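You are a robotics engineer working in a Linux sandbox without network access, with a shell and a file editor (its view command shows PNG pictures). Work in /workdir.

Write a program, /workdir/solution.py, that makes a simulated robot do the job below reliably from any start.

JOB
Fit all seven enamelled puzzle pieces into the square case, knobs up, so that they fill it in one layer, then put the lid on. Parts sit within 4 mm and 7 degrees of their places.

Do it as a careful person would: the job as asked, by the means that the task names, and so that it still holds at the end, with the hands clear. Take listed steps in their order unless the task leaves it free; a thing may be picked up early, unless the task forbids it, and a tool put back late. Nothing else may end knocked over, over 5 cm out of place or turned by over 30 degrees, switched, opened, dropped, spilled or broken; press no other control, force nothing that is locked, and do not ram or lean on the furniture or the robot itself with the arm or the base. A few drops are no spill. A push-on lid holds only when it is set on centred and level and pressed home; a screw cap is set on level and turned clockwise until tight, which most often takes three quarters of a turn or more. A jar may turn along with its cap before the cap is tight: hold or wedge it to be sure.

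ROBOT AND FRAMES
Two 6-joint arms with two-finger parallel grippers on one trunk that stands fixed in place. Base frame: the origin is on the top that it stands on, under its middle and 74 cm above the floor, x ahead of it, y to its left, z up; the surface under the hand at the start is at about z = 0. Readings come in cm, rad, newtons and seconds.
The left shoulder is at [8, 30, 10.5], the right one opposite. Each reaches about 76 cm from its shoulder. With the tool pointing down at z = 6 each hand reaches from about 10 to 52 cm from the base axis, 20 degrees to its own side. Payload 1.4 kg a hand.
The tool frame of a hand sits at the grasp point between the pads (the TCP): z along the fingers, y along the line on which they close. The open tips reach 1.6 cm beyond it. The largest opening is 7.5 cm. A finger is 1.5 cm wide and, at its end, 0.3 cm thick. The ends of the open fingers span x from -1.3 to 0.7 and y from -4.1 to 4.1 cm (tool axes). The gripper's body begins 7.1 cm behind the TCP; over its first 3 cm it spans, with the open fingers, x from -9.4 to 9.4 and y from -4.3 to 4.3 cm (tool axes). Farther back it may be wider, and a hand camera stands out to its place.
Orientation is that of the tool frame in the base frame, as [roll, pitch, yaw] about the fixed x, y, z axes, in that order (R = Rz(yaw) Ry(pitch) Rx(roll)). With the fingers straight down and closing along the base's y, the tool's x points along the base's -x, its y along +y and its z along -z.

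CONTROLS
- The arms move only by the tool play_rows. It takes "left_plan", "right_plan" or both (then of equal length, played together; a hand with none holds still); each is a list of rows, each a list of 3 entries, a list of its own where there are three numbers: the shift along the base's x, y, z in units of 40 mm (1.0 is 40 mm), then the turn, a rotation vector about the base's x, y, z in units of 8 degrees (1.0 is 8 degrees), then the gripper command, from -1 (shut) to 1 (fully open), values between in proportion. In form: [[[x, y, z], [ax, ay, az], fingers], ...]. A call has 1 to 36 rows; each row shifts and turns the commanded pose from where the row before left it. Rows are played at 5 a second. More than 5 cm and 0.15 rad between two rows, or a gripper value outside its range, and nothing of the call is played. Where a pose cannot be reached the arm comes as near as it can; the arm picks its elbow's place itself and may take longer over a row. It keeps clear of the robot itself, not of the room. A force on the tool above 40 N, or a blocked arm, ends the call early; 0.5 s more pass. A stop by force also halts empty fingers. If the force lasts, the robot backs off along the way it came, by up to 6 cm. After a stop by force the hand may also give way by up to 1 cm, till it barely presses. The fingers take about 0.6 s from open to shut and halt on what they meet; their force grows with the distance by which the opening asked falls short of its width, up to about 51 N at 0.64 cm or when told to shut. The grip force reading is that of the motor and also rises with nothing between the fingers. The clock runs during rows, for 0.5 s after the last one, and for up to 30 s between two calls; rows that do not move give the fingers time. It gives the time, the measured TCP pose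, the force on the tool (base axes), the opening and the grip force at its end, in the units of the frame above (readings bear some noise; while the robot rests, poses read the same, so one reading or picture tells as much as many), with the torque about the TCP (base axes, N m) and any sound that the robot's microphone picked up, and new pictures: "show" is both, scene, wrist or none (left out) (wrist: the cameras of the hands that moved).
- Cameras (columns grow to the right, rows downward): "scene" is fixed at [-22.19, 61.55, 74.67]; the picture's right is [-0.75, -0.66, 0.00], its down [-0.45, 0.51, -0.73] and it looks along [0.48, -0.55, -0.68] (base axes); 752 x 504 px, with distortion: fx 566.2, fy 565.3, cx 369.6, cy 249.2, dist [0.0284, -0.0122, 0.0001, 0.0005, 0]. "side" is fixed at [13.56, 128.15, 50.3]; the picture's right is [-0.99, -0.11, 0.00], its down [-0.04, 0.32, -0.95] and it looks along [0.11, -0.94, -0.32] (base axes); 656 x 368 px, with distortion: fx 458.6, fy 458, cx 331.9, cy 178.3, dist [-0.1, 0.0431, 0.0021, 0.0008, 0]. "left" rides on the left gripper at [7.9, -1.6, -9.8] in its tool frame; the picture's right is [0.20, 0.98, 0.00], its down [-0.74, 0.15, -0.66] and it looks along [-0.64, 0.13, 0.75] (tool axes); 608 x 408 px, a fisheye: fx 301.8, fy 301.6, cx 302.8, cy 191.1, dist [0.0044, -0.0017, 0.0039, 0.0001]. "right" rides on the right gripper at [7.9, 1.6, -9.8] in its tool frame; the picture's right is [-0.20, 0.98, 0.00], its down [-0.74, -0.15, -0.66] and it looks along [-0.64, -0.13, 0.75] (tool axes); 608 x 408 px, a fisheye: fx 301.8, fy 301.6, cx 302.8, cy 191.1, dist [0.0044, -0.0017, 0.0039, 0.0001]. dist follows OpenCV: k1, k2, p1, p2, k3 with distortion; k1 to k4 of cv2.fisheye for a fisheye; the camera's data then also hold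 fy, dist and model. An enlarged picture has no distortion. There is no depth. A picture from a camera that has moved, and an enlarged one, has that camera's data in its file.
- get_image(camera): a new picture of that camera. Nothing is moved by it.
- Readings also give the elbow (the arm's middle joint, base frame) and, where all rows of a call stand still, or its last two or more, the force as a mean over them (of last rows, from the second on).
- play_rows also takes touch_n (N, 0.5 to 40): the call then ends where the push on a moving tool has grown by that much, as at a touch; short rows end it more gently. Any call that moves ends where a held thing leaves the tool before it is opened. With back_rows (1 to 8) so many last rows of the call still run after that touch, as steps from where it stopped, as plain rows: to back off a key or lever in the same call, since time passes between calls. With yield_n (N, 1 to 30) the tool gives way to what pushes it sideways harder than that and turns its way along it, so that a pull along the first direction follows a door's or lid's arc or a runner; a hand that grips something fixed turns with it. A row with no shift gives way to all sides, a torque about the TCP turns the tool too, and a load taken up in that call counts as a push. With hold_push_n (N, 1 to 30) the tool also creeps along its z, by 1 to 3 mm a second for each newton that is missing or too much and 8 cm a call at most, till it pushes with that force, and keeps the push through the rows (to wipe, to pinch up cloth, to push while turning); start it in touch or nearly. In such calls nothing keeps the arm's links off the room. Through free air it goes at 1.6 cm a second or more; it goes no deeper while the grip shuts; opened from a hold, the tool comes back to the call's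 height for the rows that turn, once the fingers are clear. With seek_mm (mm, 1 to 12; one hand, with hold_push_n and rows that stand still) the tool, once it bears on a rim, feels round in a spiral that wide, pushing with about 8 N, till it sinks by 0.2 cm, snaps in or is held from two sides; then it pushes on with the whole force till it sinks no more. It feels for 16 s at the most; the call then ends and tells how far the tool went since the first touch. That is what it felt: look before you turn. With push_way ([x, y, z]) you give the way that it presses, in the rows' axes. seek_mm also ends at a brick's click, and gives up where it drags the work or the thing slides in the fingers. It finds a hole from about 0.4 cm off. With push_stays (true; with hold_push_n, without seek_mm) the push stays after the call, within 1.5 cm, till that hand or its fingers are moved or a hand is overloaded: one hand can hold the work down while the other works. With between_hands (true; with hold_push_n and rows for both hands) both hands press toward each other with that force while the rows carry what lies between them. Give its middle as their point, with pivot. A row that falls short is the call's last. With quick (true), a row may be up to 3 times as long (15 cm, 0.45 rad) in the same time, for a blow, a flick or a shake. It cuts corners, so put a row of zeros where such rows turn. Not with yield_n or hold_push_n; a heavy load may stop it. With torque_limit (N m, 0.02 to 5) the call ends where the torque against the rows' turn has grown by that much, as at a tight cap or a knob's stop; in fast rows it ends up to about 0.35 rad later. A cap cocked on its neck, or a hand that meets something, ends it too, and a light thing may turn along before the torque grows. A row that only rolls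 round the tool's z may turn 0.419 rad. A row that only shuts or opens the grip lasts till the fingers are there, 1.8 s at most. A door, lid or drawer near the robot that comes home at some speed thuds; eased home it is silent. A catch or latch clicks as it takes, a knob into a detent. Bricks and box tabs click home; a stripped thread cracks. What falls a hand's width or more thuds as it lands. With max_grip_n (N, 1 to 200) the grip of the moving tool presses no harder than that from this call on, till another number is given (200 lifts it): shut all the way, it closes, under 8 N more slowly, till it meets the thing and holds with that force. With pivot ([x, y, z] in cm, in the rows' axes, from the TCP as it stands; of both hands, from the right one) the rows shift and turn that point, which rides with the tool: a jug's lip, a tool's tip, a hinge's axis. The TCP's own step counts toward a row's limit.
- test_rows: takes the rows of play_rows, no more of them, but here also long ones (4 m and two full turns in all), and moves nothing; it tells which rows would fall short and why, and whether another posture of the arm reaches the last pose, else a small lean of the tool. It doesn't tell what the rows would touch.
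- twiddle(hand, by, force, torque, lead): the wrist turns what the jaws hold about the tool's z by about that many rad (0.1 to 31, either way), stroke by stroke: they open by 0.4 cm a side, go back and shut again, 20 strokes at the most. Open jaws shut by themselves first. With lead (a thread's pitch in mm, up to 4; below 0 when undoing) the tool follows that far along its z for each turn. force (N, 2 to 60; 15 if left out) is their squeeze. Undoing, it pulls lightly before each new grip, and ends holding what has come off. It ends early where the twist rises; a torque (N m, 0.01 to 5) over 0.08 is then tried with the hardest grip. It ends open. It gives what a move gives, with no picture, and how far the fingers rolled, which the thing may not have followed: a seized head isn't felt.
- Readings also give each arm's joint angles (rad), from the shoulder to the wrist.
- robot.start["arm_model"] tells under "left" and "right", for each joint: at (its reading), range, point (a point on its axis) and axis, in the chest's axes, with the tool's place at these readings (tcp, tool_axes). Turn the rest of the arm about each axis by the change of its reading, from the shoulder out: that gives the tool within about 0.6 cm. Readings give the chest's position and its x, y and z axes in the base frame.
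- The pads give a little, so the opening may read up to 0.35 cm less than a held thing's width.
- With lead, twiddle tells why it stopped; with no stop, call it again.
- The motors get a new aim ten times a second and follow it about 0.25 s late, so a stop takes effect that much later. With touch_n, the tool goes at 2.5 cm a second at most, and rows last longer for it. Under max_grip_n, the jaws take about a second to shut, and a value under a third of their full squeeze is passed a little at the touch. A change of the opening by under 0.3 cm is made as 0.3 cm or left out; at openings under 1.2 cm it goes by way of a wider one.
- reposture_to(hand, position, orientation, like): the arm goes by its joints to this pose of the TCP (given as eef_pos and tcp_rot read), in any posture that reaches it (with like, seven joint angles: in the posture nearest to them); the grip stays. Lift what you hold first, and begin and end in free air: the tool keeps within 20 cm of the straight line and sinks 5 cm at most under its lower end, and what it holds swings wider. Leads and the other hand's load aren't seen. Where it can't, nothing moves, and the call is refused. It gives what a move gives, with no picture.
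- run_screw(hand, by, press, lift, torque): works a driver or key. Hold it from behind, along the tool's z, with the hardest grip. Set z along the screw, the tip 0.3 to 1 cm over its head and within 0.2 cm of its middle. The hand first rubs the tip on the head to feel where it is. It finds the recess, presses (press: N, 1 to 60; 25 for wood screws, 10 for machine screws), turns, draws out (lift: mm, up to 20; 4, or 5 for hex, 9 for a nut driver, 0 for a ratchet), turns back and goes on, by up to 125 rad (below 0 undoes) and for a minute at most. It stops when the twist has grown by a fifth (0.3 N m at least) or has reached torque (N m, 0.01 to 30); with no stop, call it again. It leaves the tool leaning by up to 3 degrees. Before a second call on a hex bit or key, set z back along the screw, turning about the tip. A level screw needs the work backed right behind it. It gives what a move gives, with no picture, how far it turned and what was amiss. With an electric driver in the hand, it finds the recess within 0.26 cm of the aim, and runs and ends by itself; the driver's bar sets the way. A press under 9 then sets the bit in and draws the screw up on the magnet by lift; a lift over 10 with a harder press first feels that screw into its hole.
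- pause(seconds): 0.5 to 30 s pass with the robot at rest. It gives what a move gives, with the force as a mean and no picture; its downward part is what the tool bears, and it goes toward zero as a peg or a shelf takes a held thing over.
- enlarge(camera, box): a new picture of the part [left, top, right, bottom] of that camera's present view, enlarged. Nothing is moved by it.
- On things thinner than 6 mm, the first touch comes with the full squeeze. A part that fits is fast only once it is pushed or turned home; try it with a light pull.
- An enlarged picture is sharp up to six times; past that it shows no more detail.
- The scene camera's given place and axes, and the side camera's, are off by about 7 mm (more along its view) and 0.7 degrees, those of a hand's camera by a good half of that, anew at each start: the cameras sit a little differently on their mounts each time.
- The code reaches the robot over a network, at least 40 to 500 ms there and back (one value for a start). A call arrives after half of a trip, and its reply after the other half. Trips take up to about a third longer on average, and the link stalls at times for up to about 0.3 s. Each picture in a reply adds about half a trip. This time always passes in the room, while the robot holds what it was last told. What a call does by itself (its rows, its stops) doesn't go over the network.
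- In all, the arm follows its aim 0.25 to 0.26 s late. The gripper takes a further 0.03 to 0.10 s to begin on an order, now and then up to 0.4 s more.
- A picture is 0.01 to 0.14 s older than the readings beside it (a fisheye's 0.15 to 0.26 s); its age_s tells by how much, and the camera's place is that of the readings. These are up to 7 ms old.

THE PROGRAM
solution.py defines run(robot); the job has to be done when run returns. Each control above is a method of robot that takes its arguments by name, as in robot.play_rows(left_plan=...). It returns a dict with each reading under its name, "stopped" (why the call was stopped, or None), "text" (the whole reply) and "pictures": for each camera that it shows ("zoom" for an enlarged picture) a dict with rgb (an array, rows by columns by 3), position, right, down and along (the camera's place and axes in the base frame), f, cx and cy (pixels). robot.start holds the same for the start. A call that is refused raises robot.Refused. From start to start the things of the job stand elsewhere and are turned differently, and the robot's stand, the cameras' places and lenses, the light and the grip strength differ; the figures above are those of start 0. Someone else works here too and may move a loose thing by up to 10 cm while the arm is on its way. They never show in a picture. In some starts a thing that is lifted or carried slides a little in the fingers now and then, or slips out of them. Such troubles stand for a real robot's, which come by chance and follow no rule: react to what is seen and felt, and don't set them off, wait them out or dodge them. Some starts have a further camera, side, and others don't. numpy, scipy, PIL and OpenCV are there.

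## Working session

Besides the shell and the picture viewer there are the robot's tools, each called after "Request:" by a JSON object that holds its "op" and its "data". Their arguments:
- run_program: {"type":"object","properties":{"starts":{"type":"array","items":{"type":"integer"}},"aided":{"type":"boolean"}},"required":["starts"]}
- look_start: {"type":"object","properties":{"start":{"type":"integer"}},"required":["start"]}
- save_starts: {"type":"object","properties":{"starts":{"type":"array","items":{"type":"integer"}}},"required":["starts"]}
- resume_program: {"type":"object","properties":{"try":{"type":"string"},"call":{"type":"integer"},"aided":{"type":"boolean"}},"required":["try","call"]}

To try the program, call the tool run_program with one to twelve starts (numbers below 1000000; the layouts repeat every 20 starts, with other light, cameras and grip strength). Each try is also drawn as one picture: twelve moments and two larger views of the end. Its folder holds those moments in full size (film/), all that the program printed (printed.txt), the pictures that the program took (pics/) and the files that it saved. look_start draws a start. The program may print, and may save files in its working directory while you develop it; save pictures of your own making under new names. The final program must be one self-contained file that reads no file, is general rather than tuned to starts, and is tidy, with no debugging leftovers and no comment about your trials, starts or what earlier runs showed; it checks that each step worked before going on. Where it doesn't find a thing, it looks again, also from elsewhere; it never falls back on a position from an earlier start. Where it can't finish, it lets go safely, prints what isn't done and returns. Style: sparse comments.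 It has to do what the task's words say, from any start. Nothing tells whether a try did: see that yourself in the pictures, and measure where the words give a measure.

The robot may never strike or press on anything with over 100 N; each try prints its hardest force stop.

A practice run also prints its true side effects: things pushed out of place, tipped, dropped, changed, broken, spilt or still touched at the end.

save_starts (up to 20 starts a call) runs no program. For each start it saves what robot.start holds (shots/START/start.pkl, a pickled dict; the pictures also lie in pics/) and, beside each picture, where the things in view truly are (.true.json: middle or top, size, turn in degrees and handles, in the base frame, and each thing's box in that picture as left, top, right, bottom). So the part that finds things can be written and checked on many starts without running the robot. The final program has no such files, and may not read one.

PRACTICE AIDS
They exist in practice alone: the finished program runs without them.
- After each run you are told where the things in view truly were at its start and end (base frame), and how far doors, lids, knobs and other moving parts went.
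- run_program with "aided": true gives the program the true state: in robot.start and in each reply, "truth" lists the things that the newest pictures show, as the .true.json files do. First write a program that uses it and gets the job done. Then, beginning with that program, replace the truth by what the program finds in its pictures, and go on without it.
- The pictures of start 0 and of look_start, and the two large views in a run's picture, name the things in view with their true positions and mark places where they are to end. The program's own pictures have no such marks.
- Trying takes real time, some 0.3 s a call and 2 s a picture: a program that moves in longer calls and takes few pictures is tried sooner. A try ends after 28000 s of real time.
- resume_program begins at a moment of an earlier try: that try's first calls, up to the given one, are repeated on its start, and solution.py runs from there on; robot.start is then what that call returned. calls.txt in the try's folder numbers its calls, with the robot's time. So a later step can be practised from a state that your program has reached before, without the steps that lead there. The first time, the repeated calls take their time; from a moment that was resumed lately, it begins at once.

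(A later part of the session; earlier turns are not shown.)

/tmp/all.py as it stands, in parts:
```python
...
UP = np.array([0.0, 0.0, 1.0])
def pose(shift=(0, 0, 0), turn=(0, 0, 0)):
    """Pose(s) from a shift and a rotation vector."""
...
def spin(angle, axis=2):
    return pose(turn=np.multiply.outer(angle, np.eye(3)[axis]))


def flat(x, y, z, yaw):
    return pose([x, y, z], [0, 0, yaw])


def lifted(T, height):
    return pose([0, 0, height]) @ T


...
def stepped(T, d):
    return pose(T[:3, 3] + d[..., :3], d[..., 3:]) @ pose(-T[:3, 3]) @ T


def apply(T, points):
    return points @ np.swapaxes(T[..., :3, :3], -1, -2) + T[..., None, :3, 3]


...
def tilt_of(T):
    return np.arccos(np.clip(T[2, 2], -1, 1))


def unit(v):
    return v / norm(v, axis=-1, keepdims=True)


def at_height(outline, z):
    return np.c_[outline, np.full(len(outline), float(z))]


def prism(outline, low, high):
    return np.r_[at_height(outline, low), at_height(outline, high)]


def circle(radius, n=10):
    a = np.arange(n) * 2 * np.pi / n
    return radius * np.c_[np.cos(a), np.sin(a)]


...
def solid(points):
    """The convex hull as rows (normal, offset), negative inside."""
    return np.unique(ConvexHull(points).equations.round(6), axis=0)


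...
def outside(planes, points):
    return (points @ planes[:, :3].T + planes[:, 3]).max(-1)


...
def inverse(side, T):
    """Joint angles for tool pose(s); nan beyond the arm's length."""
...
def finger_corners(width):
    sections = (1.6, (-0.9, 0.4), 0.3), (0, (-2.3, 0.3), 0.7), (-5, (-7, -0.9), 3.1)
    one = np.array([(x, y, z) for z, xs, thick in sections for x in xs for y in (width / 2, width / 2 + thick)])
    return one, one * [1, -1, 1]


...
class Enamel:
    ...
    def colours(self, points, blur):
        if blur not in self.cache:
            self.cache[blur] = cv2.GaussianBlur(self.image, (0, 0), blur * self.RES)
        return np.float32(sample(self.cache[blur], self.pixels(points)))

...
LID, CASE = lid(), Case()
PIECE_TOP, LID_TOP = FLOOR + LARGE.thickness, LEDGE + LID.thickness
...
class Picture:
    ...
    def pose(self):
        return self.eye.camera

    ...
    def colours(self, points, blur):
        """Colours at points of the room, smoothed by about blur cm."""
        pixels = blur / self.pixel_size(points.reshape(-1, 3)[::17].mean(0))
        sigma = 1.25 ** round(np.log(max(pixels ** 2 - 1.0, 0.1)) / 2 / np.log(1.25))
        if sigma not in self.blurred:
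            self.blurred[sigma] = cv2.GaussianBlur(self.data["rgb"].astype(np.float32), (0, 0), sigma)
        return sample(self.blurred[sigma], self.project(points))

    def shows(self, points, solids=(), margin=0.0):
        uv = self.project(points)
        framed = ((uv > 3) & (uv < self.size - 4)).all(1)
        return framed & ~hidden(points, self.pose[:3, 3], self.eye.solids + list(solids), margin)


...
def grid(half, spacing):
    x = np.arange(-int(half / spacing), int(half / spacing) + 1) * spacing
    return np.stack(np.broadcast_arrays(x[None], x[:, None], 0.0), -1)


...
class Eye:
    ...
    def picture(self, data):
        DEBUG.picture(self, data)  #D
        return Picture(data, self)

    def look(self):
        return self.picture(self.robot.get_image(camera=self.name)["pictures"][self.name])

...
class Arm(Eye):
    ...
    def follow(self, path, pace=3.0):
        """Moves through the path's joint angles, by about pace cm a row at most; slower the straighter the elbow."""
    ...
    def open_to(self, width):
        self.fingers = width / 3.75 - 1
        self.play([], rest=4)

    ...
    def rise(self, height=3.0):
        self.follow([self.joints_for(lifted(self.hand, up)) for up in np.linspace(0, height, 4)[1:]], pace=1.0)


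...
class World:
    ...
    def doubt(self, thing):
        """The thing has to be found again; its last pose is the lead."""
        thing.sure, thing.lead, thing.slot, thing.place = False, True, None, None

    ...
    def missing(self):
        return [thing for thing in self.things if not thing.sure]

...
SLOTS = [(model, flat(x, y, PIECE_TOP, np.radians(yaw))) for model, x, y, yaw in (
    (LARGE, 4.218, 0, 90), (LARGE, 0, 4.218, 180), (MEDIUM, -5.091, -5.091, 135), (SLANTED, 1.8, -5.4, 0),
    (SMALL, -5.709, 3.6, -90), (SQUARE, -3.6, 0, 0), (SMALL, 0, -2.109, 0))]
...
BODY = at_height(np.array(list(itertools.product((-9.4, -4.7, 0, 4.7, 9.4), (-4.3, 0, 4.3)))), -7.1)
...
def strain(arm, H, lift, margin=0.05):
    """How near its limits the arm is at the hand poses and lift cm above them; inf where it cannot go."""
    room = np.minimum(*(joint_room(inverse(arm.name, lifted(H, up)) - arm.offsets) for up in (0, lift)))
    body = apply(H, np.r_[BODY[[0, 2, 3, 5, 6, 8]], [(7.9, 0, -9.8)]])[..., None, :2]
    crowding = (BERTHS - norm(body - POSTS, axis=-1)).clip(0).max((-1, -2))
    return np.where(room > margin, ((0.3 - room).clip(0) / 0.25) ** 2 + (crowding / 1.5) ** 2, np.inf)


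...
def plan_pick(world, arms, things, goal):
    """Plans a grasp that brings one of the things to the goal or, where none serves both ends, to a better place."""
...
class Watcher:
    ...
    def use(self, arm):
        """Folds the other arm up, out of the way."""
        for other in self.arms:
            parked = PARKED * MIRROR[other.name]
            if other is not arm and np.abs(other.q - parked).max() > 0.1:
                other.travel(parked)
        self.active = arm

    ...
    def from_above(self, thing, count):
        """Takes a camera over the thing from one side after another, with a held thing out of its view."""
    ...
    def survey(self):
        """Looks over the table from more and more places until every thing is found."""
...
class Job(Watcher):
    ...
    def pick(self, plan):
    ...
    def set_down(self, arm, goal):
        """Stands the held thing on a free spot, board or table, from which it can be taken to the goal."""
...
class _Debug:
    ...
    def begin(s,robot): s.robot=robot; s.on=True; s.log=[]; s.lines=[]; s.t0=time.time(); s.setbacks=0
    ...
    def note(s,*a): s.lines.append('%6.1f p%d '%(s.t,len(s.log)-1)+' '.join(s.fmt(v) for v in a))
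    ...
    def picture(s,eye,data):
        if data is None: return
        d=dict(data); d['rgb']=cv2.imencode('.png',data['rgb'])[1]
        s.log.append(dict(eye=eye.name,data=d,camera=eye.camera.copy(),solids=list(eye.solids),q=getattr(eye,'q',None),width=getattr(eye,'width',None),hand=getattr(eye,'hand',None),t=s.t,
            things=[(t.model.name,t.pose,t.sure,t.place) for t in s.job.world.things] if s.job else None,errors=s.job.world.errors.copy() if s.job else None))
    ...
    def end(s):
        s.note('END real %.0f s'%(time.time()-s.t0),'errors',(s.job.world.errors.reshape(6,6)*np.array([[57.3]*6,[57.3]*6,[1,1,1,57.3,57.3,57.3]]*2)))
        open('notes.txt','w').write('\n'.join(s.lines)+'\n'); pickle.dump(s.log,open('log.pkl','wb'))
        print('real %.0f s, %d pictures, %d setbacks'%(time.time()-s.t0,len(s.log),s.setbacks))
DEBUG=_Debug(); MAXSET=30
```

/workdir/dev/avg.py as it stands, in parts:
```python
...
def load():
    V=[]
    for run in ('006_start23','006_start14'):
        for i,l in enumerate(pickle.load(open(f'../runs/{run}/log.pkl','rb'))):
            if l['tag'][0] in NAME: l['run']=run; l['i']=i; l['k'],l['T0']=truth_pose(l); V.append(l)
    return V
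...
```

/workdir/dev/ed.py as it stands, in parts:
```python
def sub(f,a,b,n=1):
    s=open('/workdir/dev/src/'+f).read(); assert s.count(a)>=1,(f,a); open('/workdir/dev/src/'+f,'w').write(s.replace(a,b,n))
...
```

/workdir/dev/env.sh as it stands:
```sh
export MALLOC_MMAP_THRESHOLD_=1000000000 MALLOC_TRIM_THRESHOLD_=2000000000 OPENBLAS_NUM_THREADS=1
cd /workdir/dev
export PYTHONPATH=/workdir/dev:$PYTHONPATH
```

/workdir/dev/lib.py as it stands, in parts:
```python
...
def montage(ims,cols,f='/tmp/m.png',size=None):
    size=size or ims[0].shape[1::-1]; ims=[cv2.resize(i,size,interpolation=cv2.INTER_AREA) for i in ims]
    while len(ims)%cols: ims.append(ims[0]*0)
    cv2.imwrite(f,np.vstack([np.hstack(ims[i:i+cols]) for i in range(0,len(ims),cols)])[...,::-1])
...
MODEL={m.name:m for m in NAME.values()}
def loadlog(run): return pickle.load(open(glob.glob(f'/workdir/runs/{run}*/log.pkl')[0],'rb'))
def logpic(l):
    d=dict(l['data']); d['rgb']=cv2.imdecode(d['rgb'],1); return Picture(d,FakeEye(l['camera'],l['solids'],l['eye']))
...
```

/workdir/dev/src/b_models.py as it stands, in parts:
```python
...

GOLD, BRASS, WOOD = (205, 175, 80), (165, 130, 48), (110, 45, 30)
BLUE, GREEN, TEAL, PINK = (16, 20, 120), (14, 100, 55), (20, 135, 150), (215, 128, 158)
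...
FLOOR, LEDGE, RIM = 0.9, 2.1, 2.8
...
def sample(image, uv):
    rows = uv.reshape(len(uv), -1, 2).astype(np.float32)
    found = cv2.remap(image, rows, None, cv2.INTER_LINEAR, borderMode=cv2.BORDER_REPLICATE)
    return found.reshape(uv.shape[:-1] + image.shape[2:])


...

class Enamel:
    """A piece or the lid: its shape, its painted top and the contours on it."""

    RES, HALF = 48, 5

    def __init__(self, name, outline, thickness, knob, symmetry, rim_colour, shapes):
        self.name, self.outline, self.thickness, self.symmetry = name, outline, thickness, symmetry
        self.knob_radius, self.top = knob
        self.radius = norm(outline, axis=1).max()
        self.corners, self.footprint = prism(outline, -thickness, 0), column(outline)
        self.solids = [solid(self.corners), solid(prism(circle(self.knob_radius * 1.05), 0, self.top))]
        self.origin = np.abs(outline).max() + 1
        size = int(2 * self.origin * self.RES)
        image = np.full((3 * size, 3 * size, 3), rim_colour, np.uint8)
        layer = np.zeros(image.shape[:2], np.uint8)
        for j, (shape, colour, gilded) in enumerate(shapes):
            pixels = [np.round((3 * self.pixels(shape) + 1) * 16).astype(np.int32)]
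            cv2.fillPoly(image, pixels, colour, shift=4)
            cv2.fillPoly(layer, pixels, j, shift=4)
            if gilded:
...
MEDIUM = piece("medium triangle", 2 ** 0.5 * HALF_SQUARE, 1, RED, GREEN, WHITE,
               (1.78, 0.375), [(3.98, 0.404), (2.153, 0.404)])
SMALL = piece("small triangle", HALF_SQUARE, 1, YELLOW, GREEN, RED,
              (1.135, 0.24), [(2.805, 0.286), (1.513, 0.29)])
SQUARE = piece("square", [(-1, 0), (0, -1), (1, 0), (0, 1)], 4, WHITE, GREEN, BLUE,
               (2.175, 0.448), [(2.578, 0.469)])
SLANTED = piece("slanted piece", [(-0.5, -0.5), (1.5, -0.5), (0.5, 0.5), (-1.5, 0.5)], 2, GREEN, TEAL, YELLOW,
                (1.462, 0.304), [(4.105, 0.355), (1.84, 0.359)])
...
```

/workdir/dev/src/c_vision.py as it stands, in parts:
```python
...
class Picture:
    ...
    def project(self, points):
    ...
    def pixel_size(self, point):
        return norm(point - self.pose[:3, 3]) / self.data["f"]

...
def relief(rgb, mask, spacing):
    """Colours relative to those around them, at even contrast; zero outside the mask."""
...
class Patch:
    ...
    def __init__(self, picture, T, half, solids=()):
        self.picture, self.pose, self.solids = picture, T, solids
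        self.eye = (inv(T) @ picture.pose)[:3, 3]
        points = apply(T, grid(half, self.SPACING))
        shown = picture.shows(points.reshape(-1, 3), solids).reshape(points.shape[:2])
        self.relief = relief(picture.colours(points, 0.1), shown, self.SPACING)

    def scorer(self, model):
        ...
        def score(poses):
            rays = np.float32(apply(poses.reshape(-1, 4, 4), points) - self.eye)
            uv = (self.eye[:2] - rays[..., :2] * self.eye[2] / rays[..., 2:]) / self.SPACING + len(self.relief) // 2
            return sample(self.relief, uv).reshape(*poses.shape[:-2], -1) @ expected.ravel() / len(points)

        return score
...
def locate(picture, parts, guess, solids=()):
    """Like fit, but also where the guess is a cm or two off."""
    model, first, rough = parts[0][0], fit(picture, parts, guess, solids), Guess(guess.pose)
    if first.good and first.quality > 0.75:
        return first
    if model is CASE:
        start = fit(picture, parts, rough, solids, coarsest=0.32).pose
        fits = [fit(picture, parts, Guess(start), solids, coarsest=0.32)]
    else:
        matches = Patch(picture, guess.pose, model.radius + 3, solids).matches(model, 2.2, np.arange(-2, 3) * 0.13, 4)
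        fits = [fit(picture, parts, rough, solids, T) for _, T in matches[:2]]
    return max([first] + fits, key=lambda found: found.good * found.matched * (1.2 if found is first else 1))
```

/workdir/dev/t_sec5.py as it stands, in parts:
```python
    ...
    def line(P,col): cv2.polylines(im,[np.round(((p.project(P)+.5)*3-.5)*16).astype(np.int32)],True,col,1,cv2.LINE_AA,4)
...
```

View /tmp/m.png

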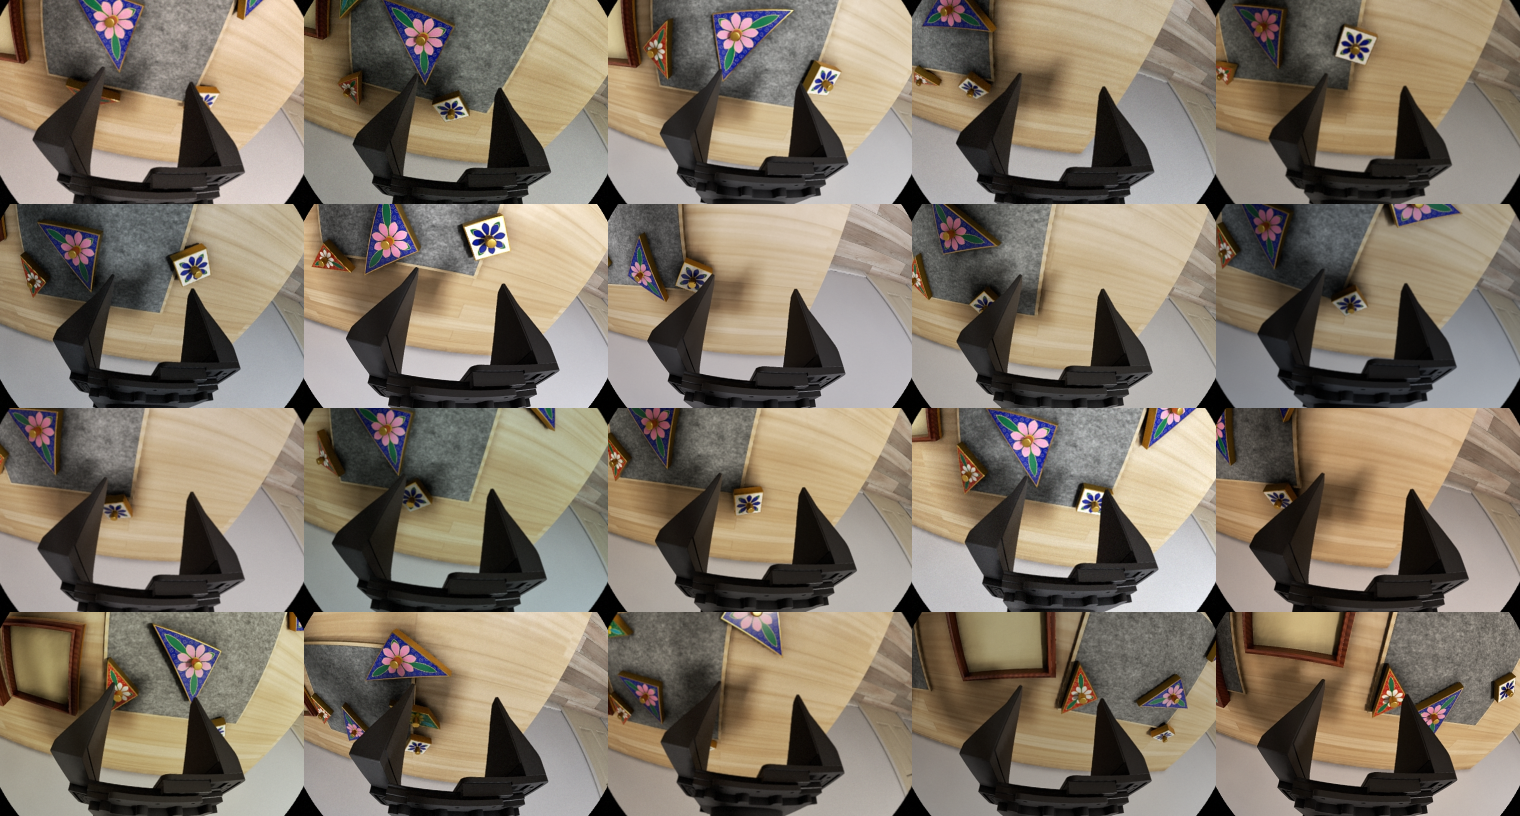

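```bash
. /workdir/dev/env.sh; cat build.py; cp -r src src_old7; cat > probe5.py <<'E'

def tumble(job, thing, tilt, spot, rng):
    """dev: picks the thing and lets it fall with a tilt"""
    for _ in range(6):
        try:
            if job.world.missing(): job.survey()
            if not any(a.held for a in job.arms):
                job.pick(plan_pick(job.world, job.arms, [thing], flat(*spot, PIECE_TOP, 0)))
            arm=[a for a in job.arms if a.held]
            if not arm: continue
            arm=arm[0]
            R=spin(rng.uniform(0,6.28,4000))@spin(tilt,0)@spin(rng.uniform(0,6.28,4000))
            H=pose([*spot,0])@R@inv(arm.hold)
            pts=np.r_[np.concatenate(finger_corners(5.0)),BODY,BODY+[0,0,-6],[(7.9,0,-12),(11,0,-10)]]
            low=np.minimum(apply(H,pts)[...,2].min(1)-2.0,apply(H@arm.hold,thing.model.corners)[...,2].min(1)-1.2)
            H=pose(-low[:,None]*UP)@H
            cost=strain(arm,H,6,0.15)-low*0.3
            if np.isinf(cost.min()): DEBUG.note('cannot tumble'); job.set_down(arm,thing.pose); continue
            H=H[cost.argmin()]
            arm.rise(6)
            arm.follow([inverse(arm.name,lifted(H,7))-arm.offsets,inverse(arm.name,H)-arm.offsets],2)
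            DEBUG.note('TUMBLE',thing.model.name,tilt,thing.pose[:3,3])
            arm.held=None; arm.open_to(5.0); job.world.doubt(thing)
            arm.follow([inverse(arm.name,lifted(H,9)@pose([0,0,-3]))-arm.offsets],2)
            arm.follow([np.array([arm.q[0],-0.2,1.3,1.4,0,0])])
            return
        except Setback as e: DEBUG.note('SETBACK',e)

def run(robot):
    DEBUG.begin(robot); job=Job(robot); DEBUG.job=job; rng=np.random.default_rng(int(robot.start['left_eef_pos'][0]*1000))
    try:
        job.survey(); job.slots=SLOTS
        done=[]
        for k,thing in enumerate(job.world.pieces):
            points=np.array(list(itertools.product(range(24,48,2),range(-36,37,2),[0])),float)
            room=np.min([norm(points[:,:2]-o.pose[:2,3],axis=1)-o.model.radius*0.9 for o in job.world.things if o is not thing],0)
            near=np.abs(points[:,1]-thing.pose[1,3])
            spot=points[(room.clip(max=9)-0.05*near).argmax(),:2]
            tumble(job,thing,np.radians(rng.choice([88,130])),spot,rng)
            thing.pose=flat(*spot,2,0); thing.lead=False; thing.sure=False
            try:
                for arm in job.from_above(thing,4):
                    arm.look(); DEBUG.note('VIEW',k,thing.model.name,spot)
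            except Setback as e: DEBUG.note('SETBACK',e)
            job.use(None)
            tr=robot.get_image(camera='scene')['truth']
            t=min([t for t in tr if t['name'][:5]==thing.model.name[:5] and 'case' not in t['name']],key=lambda t:norm(np.array(t['centre'][:2])-spot),default=None)
            DEBUG.note('TRUE',k,t)
            if t: thing.pose=flat(*t['centre'][:2],t['foot_top_z'][1],0)
            thing.sure=True
    finally: DEBUG.end()
E
python build.py probe5.py
```

```text
import glob,sys,re
src=''.join(open(f).read() for f in sorted(glob.glob('/workdir/dev/src/*.py')))
L=src.split('\n')
if 'final' in sys.argv: out='\n'.join(l.replace('  #F','') for l in L if not l.endswith('#D'))
else: out='\n'.join(l for l in L if not l.endswith('#F'))+open('/workdir/dev/debug.py').read()+''.join(open(f).read() for f in sys.argv[1:])
open('/workdir/solution.py','w').write(out); compile(out,'solution.py','exec'); print(len(out.split('\n')),'lines')
1643 lines
```

Request:
{"op": "run_program", "data": {"starts": [1,2,5], "aided": true}}

```text
start 1: the program ran to its end; ended at 1171 s after 721 calls; force stops 0; side effects: none; picture: runs/037_start1/film.png
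truly, at the start (base frame, cm): square case middle [31.5, -0.8, 1.4], turned -98.0 degrees; large triangle middle [38.1, 25.1, 2.6], turned 32.0 degrees; large triangle middle [21.5, 34.7, 2.3], turned 86.0 degrees; medium triangle middle [50.2, 10.7, 2.5], turned 164.0 degrees; square block middle [50.1, 30.8, 2.6], turned -7.0 degrees; slanted block middle [32.1, 13.7, 2.6], turned -6.0 degrees; small triangle middle [32.8, -21.9, 2.6], turned 23.0 degrees; small triangle middle [31.0, -32.1, 2.6], turned 124.0 degrees; enamelled lid middle [49.1, -21.5, 3.5], turned -173.0 degrees; puzzle board middle [36.8, 25.6, 0.5], turned -94.0 degrees; lid board middle [35.5, -26.0, 0.5], turned -90.0 degrees
truly, at the end (base frame, cm): square case middle [31.5, -0.8, 1.4], turned -98.0 degrees; large triangle middle [38.3, 26.5, 2.6], turned 122.0 degrees; large triangle middle [16.2, 12.0, 1.7], turned -120.0 degrees; medium triangle middle [45.6, 15.8, 2.6], turned 31.0 degrees; square block middle [25.0, 15.3, 2.6], turned -89.0 degrees; slanted block middle [15.8, -14.9, 1.7], turned 60.0 degrees; small triangle middle [32.8, -21.9, 2.6], turned 23.0 degrees; small triangle middle [25.3, -14.2, 2.6], turned 0.0 degrees; enamelled lid middle [49.1, -21.5, 3.5], turned -173.0 degrees
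real 722 s, 188 pictures, 0 setbacks

start 2: the program ran to its end; ended at 1087 s after 559 calls; force stops 0; side effects: none; picture: runs/037_start2/film.png
truly, at the start (base frame, cm): square case middle [30.1, -9.6, 1.4], turned -88.0 degrees; large triangle middle [36.7, 14.6, 2.6], turned 36.0 degrees; large triangle middle [24.8, 27.8, 2.6], turned -6.0 degrees; medium triangle middle [43.7, 4.6, 2.6], turned -2.0 degrees; square block middle [49.5, 30.2, 2.3], turned -35.0 degrees; slanted block middle [24.2, 7.3, 2.6], turned -88.0 degrees; small triangle middle [24.4, -30.1, 2.6], turned 28.0 degrees; small triangle middle [13.0, -40.5, 1.7], turned -64.0 degrees; enamelled lid middle [44.8, -40.5, 3.5], turned 152.0 degrees; lid board middle [38.0, -34.2, 0.5], turned -92.0 degrees; puzzle board middle [35.5, 15.0, 0.5], turned -90.0 degrees
truly, at the end (base frame, cm): square case middle [30.1, -9.6, 1.4], turned -88.0 degrees; large triangle middle [37.4, 16.2, 2.6], turned -92.0 degrees; large triangle middle [47.6, -1.2, 2.3], turned -28.0 degrees; medium triangle middle [43.7, 4.8, 2.6], turned -1.0 degrees; square block middle [22.4, 14.8, 2.6], turned -90.0 degrees; slanted block middle [25.4, 5.8, 2.6], turned 180.0 degrees; small triangle middle [24.4, -30.1, 2.6], turned 28.0 degrees; small triangle middle [50.5, -14.1, 1.7], turned 174.0 degrees; enamelled lid middle [44.8, -40.5, 3.5], turned 152.0 degrees
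real 610 s, 121 pictures, 0 setbacks

start 5: the program ran to its end; ended at 1043 s after 691 calls; force stops 0; side effects: tg square is still touched; picture: runs/037_start5/film.png
truly, at the start (base frame, cm): square case middle [43.3, 9.6, 1.4], turned -96.0 degrees; large triangle middle [37.6, 35.3, 2.6], turned 39.0 degrees; large triangle middle [23.0, 52.3, 1.7], turned -107.0 degrees; medium triangle middle [45.1, 25.7, 2.6], turned 1.0 degrees; square block middle [50.7, 44.4, 2.4], turned 80.0 degrees; slanted block middle [25.5, 27.2, 2.6], turned -85.0 degrees; small triangle middle [22.3, -14.1, 2.0], turned 162.0 degrees; small triangle middle [28.3, -31.2, 2.0], turned 86.0 degrees; enamelled lid middle [44.6, -10.8, 3.5], turned 180.0 degrees; puzzle board middle [36.3, 35.6, 0.5], turned -87.0 degrees; lid board middle [38.1, -15.7, 0.5], turned -92.0 degrees
truly, at the end (base frame, cm): square case middle [43.3, 9.6, 1.4], turned -96.0 degrees; large triangle middle [37.6, 37.7, 2.6], turned 76.0 degrees; large triangle middle [21.2, 4.7, 1.7], turned 79.0 degrees; medium triangle middle [34.9, 26.5, 2.6], turned 149.0 degrees; square block middle [27.8, 30.2, 45.2], turned -82.0 degrees; slanted block middle [26.2, 15.0, 1.7], turned 179.0 degrees; small triangle middle [21.7, -3.0, 1.9], turned -5.0 degrees; small triangle middle [21.0, -12.0, 1.7], turned -2.0 degrees; enamelled lid middle [44.6, -10.8, 3.5], turned 180.0 degrees
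real 633 s, 150 pictures, 0 setbacks
```

```bash
cd /workdir; for s in 1 2 5; do echo == $s; grep -E "TUMBLE|TRUE|cannot|SETBACK" runs/037_start$s/notes.txt | sed -e "s/'size'.*'yaw'/yaw/; s/, 'box.*//" | cut -c1-150; done
```

```text
== 1
 124.2 p43 TUMBLE large triangle 1.54 [38.17 28.08 8.86]
 154.8 p47 TRUE 0 {'name': 'large triangle', 'centre': [38.3, 26.5, 2.6], yaw: 122.0, 'tilt': 0, 'foot_top_z': [0.9, 4.3]}
 175.0 p50 SETBACK the left arm was stopped: out of reach
 175.0 p50 SETBACK the left arm cannot reach a pose
 175.0 p50 cannot tumble
 217.7 p54 SETBACK the left arm was stopped: out of reach
 221.6 p54 SETBACK the left arm was stopped: out of reach
 221.6 p54 SETBACK the left arm cannot reach a pose
 244.1 p58 TRUE 1 {'name': 'large triangle', 'centre': [27.2, 30.3, 46.6], yaw: -82.0, 'tilt': 76, 'foot_top_z': [39.8, 53.5]}
 244.1 p58 cannot tumble
 286.5 p62 cannot tumble
 320.2 p66 cannot tumble
 353.9 p70 cannot tumble
 387.4 p74 cannot tumble
 420.8 p78 cannot tumble
 463.7 p83 TRUE 2 {'name': 'medium triangle', 'centre': [45.6, 15.8, 2.6], yaw: 31.0, 'tilt': 0, 'foot_top_z': [0.9, 4.3]}
 468.6 p84 SETBACK the slanted piece is not seen where it lay
 490.9 p90 cannot tumble
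 527.6 p94 cannot tumble
 569.6 p98 SETBACK the left arm was stopped: out of reach
 573.5 p98 SETBACK the left arm was stopped: out of reach
 573.5 p98 SETBACK the left arm cannot reach a pose
 597.9 p102 TRUE 3 {'name': 'slanted block', 'centre': [26.8, 29.9, 46.7], yaw: 70.0, 'tilt': 77, 'foot_top_z': [41.1, 52.3]}
 597.9 p102 cannot tumble
 638.6 p106 cannot tumble
 674.2 p110 cannot tumble
 705.3 p114 cannot tumble
 734.5 p118 cannot tumble
 766.9 p122 cannot tumble
 813.0 p127 TRUE 4 {'name': 'small triangle', 'centre': [32.8, -21.9, 2.6], yaw: 23.0, 'tilt': 0, 'foot_top_z': [0.9, 4.3]}
 813.0 p127 SETBACK no arm can take the small triangle
 820.6 p131 SETBACK no arm can take the small triangle
 827.1 p135 SETBACK no arm can take the small triangle
 833.9 p139 SETBACK no arm can take the small triangle
 870.8 p150 cannot tumble
 902.4 p154 cannot tumble
 945.3 p159 TRUE 5 {'name': 'small triangle', 'centre': [32.8, -21.9, 2.6], yaw: 23.0, 'tilt': 0, 'foot_top_z': [0.9, 4.3]}
 964.6 p162 cannot tumble
 997.1 p166 cannot tumble
1032.7 p170 cannot tumble
1064.2 p174 cannot tumble
1098.9 p178 cannot tumble
1128.8 p182 cannot tumble
1170.2 p187 TRUE 6 {'name': 'square block', 'centre': [25.0, 15.3, 2.6], yaw: -89.0, 'tilt': 0, 'foot_top_z': [0.9, 4.3]}
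== 2
  67.6 p15 SETBACK the large triangle is not in the fingers
  99.9 p19 TUMBLE large triangle 1.54 [36.12 15.94 8.50]
 137.4 p23 TRUE 0 {'name': 'large triangle', 'centre': [37.4, 16.2, 2.6], yaw: -92.0, 'tilt': 0, 'foot_top_z': [0.9, 4.3]}
 154.6 p26 cannot tumble
 193.0 p30 cannot tumble
 234.1 p34 SETBACK the left arm was stopped: out of reach
 234.1 p34 cannot tumble
 268.3 p38 cannot tumble
 311.5 p42 SETBACK the left arm was stopped: out of reach
 338.5 p46 TRUE 1 {'name': 'large triangle', 'centre': [27.2, 30.1, 45.1], yaw: 101.0, 'tilt': 75, 'foot_top_z': [38.3, 51.8]}
 351.4 p46 TUMBLE medium triangle 1.54 [43.28 4.42 2.58]
 406.1 p50 TRUE 2 {'name': 'medium triangle', 'centre': [43.7, 4.8, 2.6], yaw: -1.0, 'tilt': 0, 'foot_top_z': [0.9, 4.3]}
 424.7 p53 cannot tumble
 470.7 p57 SETBACK the left arm was stopped: out of reach
 475.5 p57 SETBACK the left arm was stopped: out of reach
 480.0 p57 SETBACK the left arm was stopped: out of reach
 484.3 p57 SETBACK the left arm was stopped: out of reach
 488.3 p57 SETBACK the left arm was stopped: out of reach
 489.5 p57 SETBACK the left arm was stopped: out of reach
 494.2 p57 TRUE 3 {'name': 'slanted block', 'centre': [26.6, 30.3, 46.1], yaw: 100.0, 'tilt': 77, 'foot_top_z': [41.6, 50.5]}
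 494.2 p57 cannot tumble
 538.9 p61 cannot tumble
 588.9 p65 cannot tumble
 632.7 p69 cannot tumble
 670.8 p73 cannot tumble
 708.7 p77 cannot tumble
 758.7 p82 TRUE 4 {'name': 'small triangle', 'centre': [24.4, -30.1, 2.6], yaw: 28.0, 'tilt': 0, 'foot_top_z': [0.9, 4.3]}
 758.7 p82 SETBACK no arm can take the small triangle
 795.8 p88 TUMBLE small triangle 1.54 [46.09 -19.90 7.83]
 830.9 p92 TRUE 5 {'name': 'small triangle', 'centre': [50.5, -14.1, 1.7], yaw: 174.0, 'tilt': 0, 'foot_top_z': [0.0, 3.4]}
 853.7 p95 cannot tumble
 893.3 p99 cannot tumble
 930.9 p103 cannot tumble
 967.6 p107 cannot tumble
1004.8 p111 cannot tumble
1038.8 p115 cannot tumble
1086.4 p120 TRUE 6 {'name': 'square block', 'centre': [22.4, 14.8, 2.6], yaw: -90.0, 'tilt': 0, 'foot_top_z': [0.9, 4.3]}
== 5
  63.7 p20 TUMBLE large triangle 1.54 [36.01 36.09 8.96]
  95.9 p24 TRUE 0 {'name': 'large triangle', 'centre': [37.7, 38.2, 2.6], yaw: 76.0, 'tilt': 0, 'foot_top_z': [0.9, 4.3]}
 124.8 p27 TUMBLE large triangle 1.54 [24.19 4.25 8.46]
 155.1 p31 TRUE 1 {'name': 'large triangle', 'centre': [21.1, 4.8, 1.7], yaw: 80.0, 'tilt': 0, 'foot_top_z': [0.0, 3.4]}
 170.8 p34 cannot tumble
 202.7 p38 cannot tumble
 230.7 p42 cannot tumble
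 257.5 p46 cannot tumble
 286.9 p50 cannot tumble
 317.5 p54 cannot tumble
 361.9 p59 TRUE 2 {'name': 'medium triangle', 'centre': [34.9, 26.5, 2.6], yaw: 149.0, 'tilt': 0, 'foot_top_z': [0.9, 4.3]}
 375.8 p62 cannot tumble
 410.7 p66 cannot tumble
 443.9 p70 cannot tumble
 475.8 p74 cannot tumble
 509.8 p78 cannot tumble
 540.6 p82 cannot tumble
 582.4 p87 TRUE 3 {'name': 'slanted block', 'centre': [26.2, 15.0, 1.7], yaw: 179.0, 'tilt': 0, 'foot_top_z': [0.0, 3.4]}
 598.5 p91 cannot tumble
 632.4 p95 cannot tumble
 671.2 p99 cannot tumble
 700.4 p103 cannot tumble
 735.8 p107 cannot tumble
 776.9 p112 TRUE 4 {'name': 'small triangle', 'centre': [21.7, -3.0, 1.9], yaw: -5.0, 'tilt': 13, 'foot_top_z': [-0.6, 4.4]}
 792.1 p115 cannot tumble
 823.0 p119 cannot tumble
 849.2 p123 cannot tumble
 876.2 p127 cannot tumble
 907.4 p131 cannot tumble
 935.7 p135 cannot tumble
 972.0 p139 SETBACK the right arm was stopped: out of reach
 976.1 p139 TRUE 5 {'name': 'small triangle', 'centre': [21.0, -12.0, 1.7], yaw: -2.0, 'tilt': 0, 'foot_top_z': [0.0, 3.4]}
 990.9 p141 SETBACK the square is not in the fingers
1017.8 p145 SETBACK the left arm was stopped: out of reach
1017.8 p145 SETBACK the left arm cannot reach a pose
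1017.8 p145 SETBACK the left arm cannot reach a pose
1017.8 p145 SETBACK the left arm cannot reach a pose
1017.8 p145 SETBACK the left arm cannot reach a pose
1042.7 p149 TRUE 6 {'name': 'square block', 'centre': [27.8, 30.2, 45.2], yaw: -82.0, 'tilt': 80, 'foot_top_z': [40.1, 50.4]}
```

```bash
. /workdir/dev/env.sh; python build.py; cat > t_brass.py <<'E'
from lib import *
import matplotlib; matplotlib.use('Agg'); import matplotlib.pyplot as plt
E
python -c "import matplotlib; print(matplotlib.__version__)"; cat > t_brass.py <<'E'
from lib import *
runs=sorted(glob.glob('/workdir/runs/03[56]_*'))+sorted(glob.glob('/workdir/runs/028_*'))
tiles=[]
for r in runs:
    L=pickle.load(open(r+'/log.pkl','rb'))[:70]
    B={'left':[],'right':[]}; G={'left':[],'right':[]}
    for l in L:
        if l['eye'] not in B or l['data'].get('model')!='fisheye': continue
        p=logpic(l); th=[(MODEL[n],T,pl) for n,T,s,pl in l['things'] if s]
        if len(th)<9: continue
        sol=[pl@inv(T) for m,T,_ in th for pl in m.solids]; eye=p.pose[:3,3]
        for m,T,pl in th:
            if m in (CASE,LID) or pl is not None or norm(T[:3,3]-eye)>30: continue
            for a,b in zip(m.outline,np.roll(m.outline,-1,0)):
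                n=np.r_[np.cross(np.r_[unit(b-a),0],UP)]
                P=apply(T,at_height(np.linspace(a,b,10)[2:-2],-0.9)+0.1*n)
                if unit(eye-P[3])@(T[:3,:3]@n)<0.45: continue
                ok=p.shows(P,sol,0.05)
                if ok.any(): B[l['eye']].append(p.colours(P,0.05)[ok])
        P=grid(25,0.7).reshape(-1,3)+[*eye[:2],0.5]; P=P[(P[:,0]>8)&(P[:,0]<58)]
        ok=p.shows(P,sol,1.2)
        if ok.any(): G[l['eye']].append(p.colours(P,0.05)[ok])
    for e in B:
        if not B[e]: continue
        im=np.full((200,160,3),255,np.uint8)
        for X,col in ((np.concatenate(G[e]),(0,0,255)),(np.concatenate(B[e]),(255,0,0))):
            lg=np.log(X+8); u=(lg[:,0]-lg[:,1]+0.3)*130; v=200-(lg[:,1]-lg[:,2]+0.3)*100
            im[v.clip(0,199).astype(int),u.clip(0,159).astype(int)]=col
        for y in (0,0.5,1.0): im[int(200-(y+0.3)*100),::4]=0
        for x in (0,0.3): im[::4,int((x+0.3)*130)]=0
        im[:,0]=0; im[0]=0
        tiles.append(im)
montage(tiles[:36],9)
E
python t_brass.py
```

```text
1592 linesTraceback (most recent call last):
  File "<string>", line 1, in <module>
    import matplotlib; print(matplotlib.__version__)
    ^^^^^^^^^^^^^^^^^
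ModuleNotFoundError: No module named 'matplotlib'
```

View /tmp/m.png

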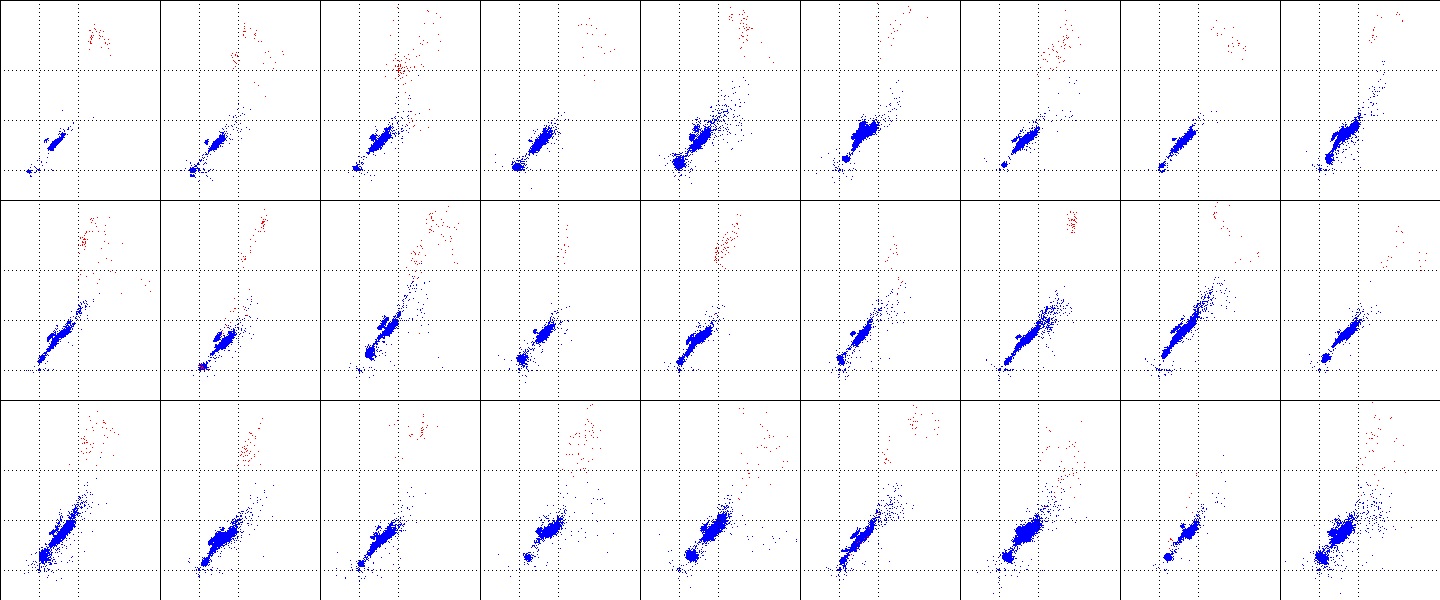

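```bash
. /workdir/dev/env.sh; cat ed.py; cat > e1.py <<'E'
from ed import *
# models: skin and resting poses
sub('b_models.py','''class Enamel:
    """A piece or the lid''','''def skin(corners, count):
    """Points spread over a convex hull, beside their normals, which are as long as the area that each stands for."""
    hull = ConvexHull(corners)
    a, b, c = triangles = corners[hull.simplices.T]
    areas = norm(np.cross(b - a, c - a), axis=1).cumsum() / 2
    which = np.searchsorted(areas, (np.arange(count) + 0.5) * areas[-1] / count)
    shares = np.random.default_rng(0).dirichlet((1, 1, 1), count).T[..., None]
    return np.c_[(shares * triangles[:, which]).sum(0), hull.equations[which, :3] * areas[-1] / count]


class Enamel:
    """A piece or the lid''')
sub('b_models.py','''        self.solids = [solid(self.corners), solid(prism(circle(self.knob_radius * 1.05), 0, self.top))]
''','''        self.knob = prism(circle(self.knob_radius * 1.05), 0, self.top)
        self.solids = [solid(self.corners), solid(self.knob)]
        self.skin = np.r_[skin(self.corners, 400), skin(self.knob, 60)]
''')
sub('c_vision.py','''        self.picture, self.pose, self.solids = picture, T, solids
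        self.eye = (inv(T) @ picture.pose)[:3, 3]
        points = apply(T, grid(half, self.SPACING))
        shown = picture.shows(points.reshape(-1, 3), solids).reshape(points.shape[:2])
        self.relief = relief(picture.colours(points, 0.1), shown, self.SPACING)
''','''        self.pose, self.eye = T, (inv(T) @ picture.pose)[:3, 3]
        points = apply(T, grid(half, self.SPACING))
        self.shown = picture.shows(points.reshape(-1, 3), solids).reshape(points.shape[:2])
        self.rgb = picture.colours(points, 0.1)
        self.relief = relief(self.rgb, self.shown, self.SPACING)

    def behind(self, image, points):
        """The values of an image of the patch where points, given in its frame, are seen."""
        rays = np.float32(points - self.eye)
        uv = self.eye[:2] - rays[..., :2] * self.eye[2] / rays[..., 2:]
        return sample(image, uv / self.SPACING + len(image) // 2)
''')
sub('c_vision.py','''            rays = np.float32(apply(poses.reshape(-1, 4, 4), points) - self.eye)
            uv = (self.eye[:2] - rays[..., :2] * self.eye[2] / rays[..., 2:]) / self.SPACING + len(self.relief) // 2
            return sample(self.relief, uv).reshape(*poses.shape[:-2], -1) @ expected.ravel() / len(points)
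''','''            seen = self.behind(self.relief, apply(poses.reshape(-1, 4, 4), points))
            return seen.reshape(*poses.shape[:-2], -1) @ expected.ravel() / len(points)
''')
sub('c_vision.py','''    return max([first] + fits, key=lambda found: found.good * found.matched * (1.2 if found is first else 1))

''','''    return max([first] + fits, key=lambda found: found.good * found.matched * (1.2 if found is first else 1))


def tint_of(rgb):
    return -np.diff(np.log(np.float32(rgb) + 8), axis=-1)


def off_tint(tint, colour, low, high):
    """How far a tint is from that of the colour, taken low to high times as strong."""
    wanted = tint_of(colour)
    strength = (tint * wanted).sum(-1, keepdims=True) / ((wanted * wanted).sum(-1, keepdims=True) + 1e-3)
    return norm(tint - strength.clip(low, high) * wanted, axis=-1)


class Silhouette(Patch):
    """A part of a picture that faces the camera, in which to look for a piece in any posture by its colours."""

    def __init__(self, picture, spot, solids):
        T, ray = picture.pose.copy(), unit(picture.pose[:3, 3] - spot)
        across = unit(np.cross(T[:3, 1], ray))
        T[:3] = np.c_[across, np.cross(ray, across), ray, spot]
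        super().__init__(picture, T, 12, solids)
        tint = tint_of(self.rgb)
        self.image = np.float32(np.dstack([tint, off_tint(tint, TABLE, 0, 1.6), self.shown]))

    def agreement(self, seen, colours, low):
        """From 1 where the colours are seen to -1 where table or felt is; 0 where the view is blocked."""
        return ((seen[..., 2] - off_tint(seen[..., :2], colours, low, 1.6)) / 0.3).clip(-1, 1) * seen[..., 3]

    def brass(self, radius):
        """The area of bare brass round the middle."""
        near = norm(grid(12, self.SPACING), axis=-1) < radius
        return self.agreement(self.image[near], BRASS, 1.1).clip(0).sum() * self.SPACING ** 2

    def cover(self, model, poses, every=1):
        """For each pose, the area of the model that agrees with the picture, less that which does not; and all of it."""
        points, normals = np.hsplit(model.skin[::every], 2)
        local, painted, knob = inv(self.pose) @ poses, (normals[:, 2] > 0) & (points[:, 2] < 0.1), points[:, 2] > 0.1
        view = unit(self.eye - local[:, :3, 3])[:, None] @ local[:, :3, :3]
        area = every * (view * normals).sum(-1).clip(0)
        area[:, knob] *= outside(model.footprint, points[knob] - view * points[knob, 2:] / (view[..., 2:] + 1e-9)) > 0
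        colours = np.where(painted[:, None], model.colours(points, 0.15), BRASS)
        agreement = self.agreement(self.behind(self.image, apply(local, points)), colours,
                                   np.where(painted, 0.5, 1.1)[:, None])
        return np.array([(area * agreement).sum(1), area.sum(1)])


def postures(model):
    """Poses in which a piece rests: upright, on an edge, or over on its knob and an edge."""
    found = [pose(model.thickness * UP)]
    for *normal, offset in model.footprint:
        for tilt in (np.pi / 2, np.pi / 2 + np.arctan2(-offset - model.knob_radius, model.top)):
            T = pose(turn=tilt * np.cross(UP, normal))
            found.append(lifted(T, -apply(T, model.corners)[:, 2].min()))
    return np.array(found)


def polish(views, model, T, spread):
    """Improves a pose by trying nearby ones; returns the area that agrees, its share and the pose."""
    rng = np.random.default_rng(0)
    for shrink in np.geomspace(1, 0.2, 14):
        d = rng.normal(size=(50, 6)) * np.array(spread) * shrink
        d[0] = 0
        area, whole = sum(view.cover(model, stepped(T, d)) for view in views)
        T = stepped(T, d[area.argmax()])
    return area.max(), area.max() / whole[area.argmax()], T


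def posture_in(views, model, spot):
    """The pose near the spot that agrees best with all the views, as polish gives it."""
    places = grid(2.5, 0.8).reshape(-1, 1, 3) + [*spot[:2], FLOOR / 2]
    places, starts = pose(places, np.outer(np.arange(18) * np.pi / 9, UP)).reshape(-1, 4, 4), []
    for posture in postures(model):
        area = sum(view.cover(model, places @ posture, 3)[0] for view in views)
        starts += list(places[area.argsort()[-2:]] @ posture)
    return max((polish(views, model, T, np.repeat([0.2, 0.07], 3)) for T in starts), key=lambda found: found[0])

''')
sub('b_models.py','''GOLD, BRASS, WOOD = (205, 175, 80), (165, 130, 48), (110, 45, 30)''','''GOLD, BRASS, WOOD, TABLE = (205, 175, 80), (165, 130, 48), (110, 45, 30), (190, 155, 110)''')
E
python e1.py; cat > t_tum.py <<'E'
from lib import *
def wire(im,p,m,T,col=(0,255,0)):
    for pts in (m.corners,m.knob):
        n=len(pts)//2; uv=p.project(apply(T,pts))
        for i in range(n):
            for a,b in ((i,(i+1)%n),(n+i,n+(i+1)%n))+(((i,n+i),) if n<5 else ()):
                cv2.line(im,tuple((uv[a]*3*16+16).astype(int).tolist()),tuple((uv[b]*3*16+16).astype(int).tolist()),col,1,cv2.LINE_AA,4)
def crop(p,m,T,r=150):
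    im=cv2.resize(p.data['rgb'],None,fx=3,fy=3,interpolation=cv2.INTER_CUBIC); wire(im,p,m,T)
    c=(p.project(T[:3,3])*3).astype(int); r=int(3*(m.radius+1.5)/p.pixel_size(T[:3,3])); im=np.pad(im,((600,600),(600,600),(0,0)))
    return im[max(c[1]+600-r,0):c[1]+600+r,max(c[0]+600-r,0):c[0]+600+r]
if __name__=='__main__':
  ims=[]
  for run,m,spot,lo,hi in (('036_start301',SLANTED,[33,11,2.2],76,125),('036_start303',SMALL,[30.5,-34.5,2.2],66,110)):
    L=loadlog(run); spot=np.array(spot); views=[]; pics=[]
    for i in range(lo,hi):
        l=L[i]
        if l['data'].get('model')!='fisheye' or l['eye'] not in('left','right'): continue
        p=logpic(l)
        if norm(p.pose[:3,3]-spot)>24 or not p.shows(spot[None])[0] or any(norm(p.pose-q.pose)<3 for q in pics): continue
        sol=[pl@inv(T) for n,T,s,_ in l['things'] if s for pl in MODEL[n].solids]
        views.append(Silhouette(p,spot,sol)); pics.append(p); print(i,l['eye'],p.pose[:3,3],views[-1].brass(3))
    for mm in (m,MEDIUM,SQUARE):
        t=time.time(); a,q,T=posture_in(views[:4],mm,spot); print(mm.name,a,q,T[:3,3],np.degrees(tilt_of(T)),T[:3,2],time.time()-t)
        if mm is m: ims+=[crop(p,m,T) for p in pics[:5]]+[np.zeros((9,9,3),np.uint8)]*(5-len(pics[:5]))
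  montage(ims,5,size=(300,300))
E
python t_tum.py
```

```text
def sub(f,a,b,n=1):
    s=open('/workdir/dev/src/'+f).read(); assert s.count(a)>=1,(f,a); open('/workdir/dev/src/'+f,'w').write(s.replace(a,b,n))
def between(f,a,b,new):
    s=open('/workdir/dev/src/'+f).read(); i=s.index(a); j=s.index(b,i) if b else len(s); open('/workdir/dev/src/'+f,'w').write(s[:i]+new+s[j:])
76 left [22.67 10.7  20.2 ] 9.029003
86 left [36.61  6.05 23.8 ] 3.7458358
107 left [38.43 18.97 22.52] 10.398206
112 left [34.    4.17 22.63] 9.609358
slanted piece 56.52234839139494 0.5734566326674757 [34.11 10.25  1.45] 85.55684712850997 [-0.    1.    0.08] 6.0919036865234375
medium triangle 40.451237961657796 0.39437492133137286 [34.22 10.27  2.23] 104.26361875332375 [ 0.15  0.96 -0.25] 4.825135946273804
square 29.213678599483224 0.3638435649043969 [33.85 10.24  1.65] 99.81745918104293 [ 0.1   0.98 -0.17] 6.1754889488220215
66 right [ 19.68 -30.67  20.45] 9.423534
71 right [ 28.92 -42.99  20.38] 8.395577
76 right [ 33.09 -28.05  21.34] 3.6472876
small triangle 25.444111658870966 0.5746456903651488 [ 29.23 -36.18   1.55] 83.66660737095178 [ 0.54 -0.84  0.11] 3.9267385005950928
medium triangle 11.339247800815548 0.18562512759810787 [ 29.34 -36.29   2.54] 101.94654562743264 [ 0.66 -0.72 -0.21] 3.625701904296875
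square 16.885489670182253 0.273200941931547 [ 28.55 -35.05   1.07] 118.88724252619272 [-0.03  0.87 -0.48] 4.858063459396362
```

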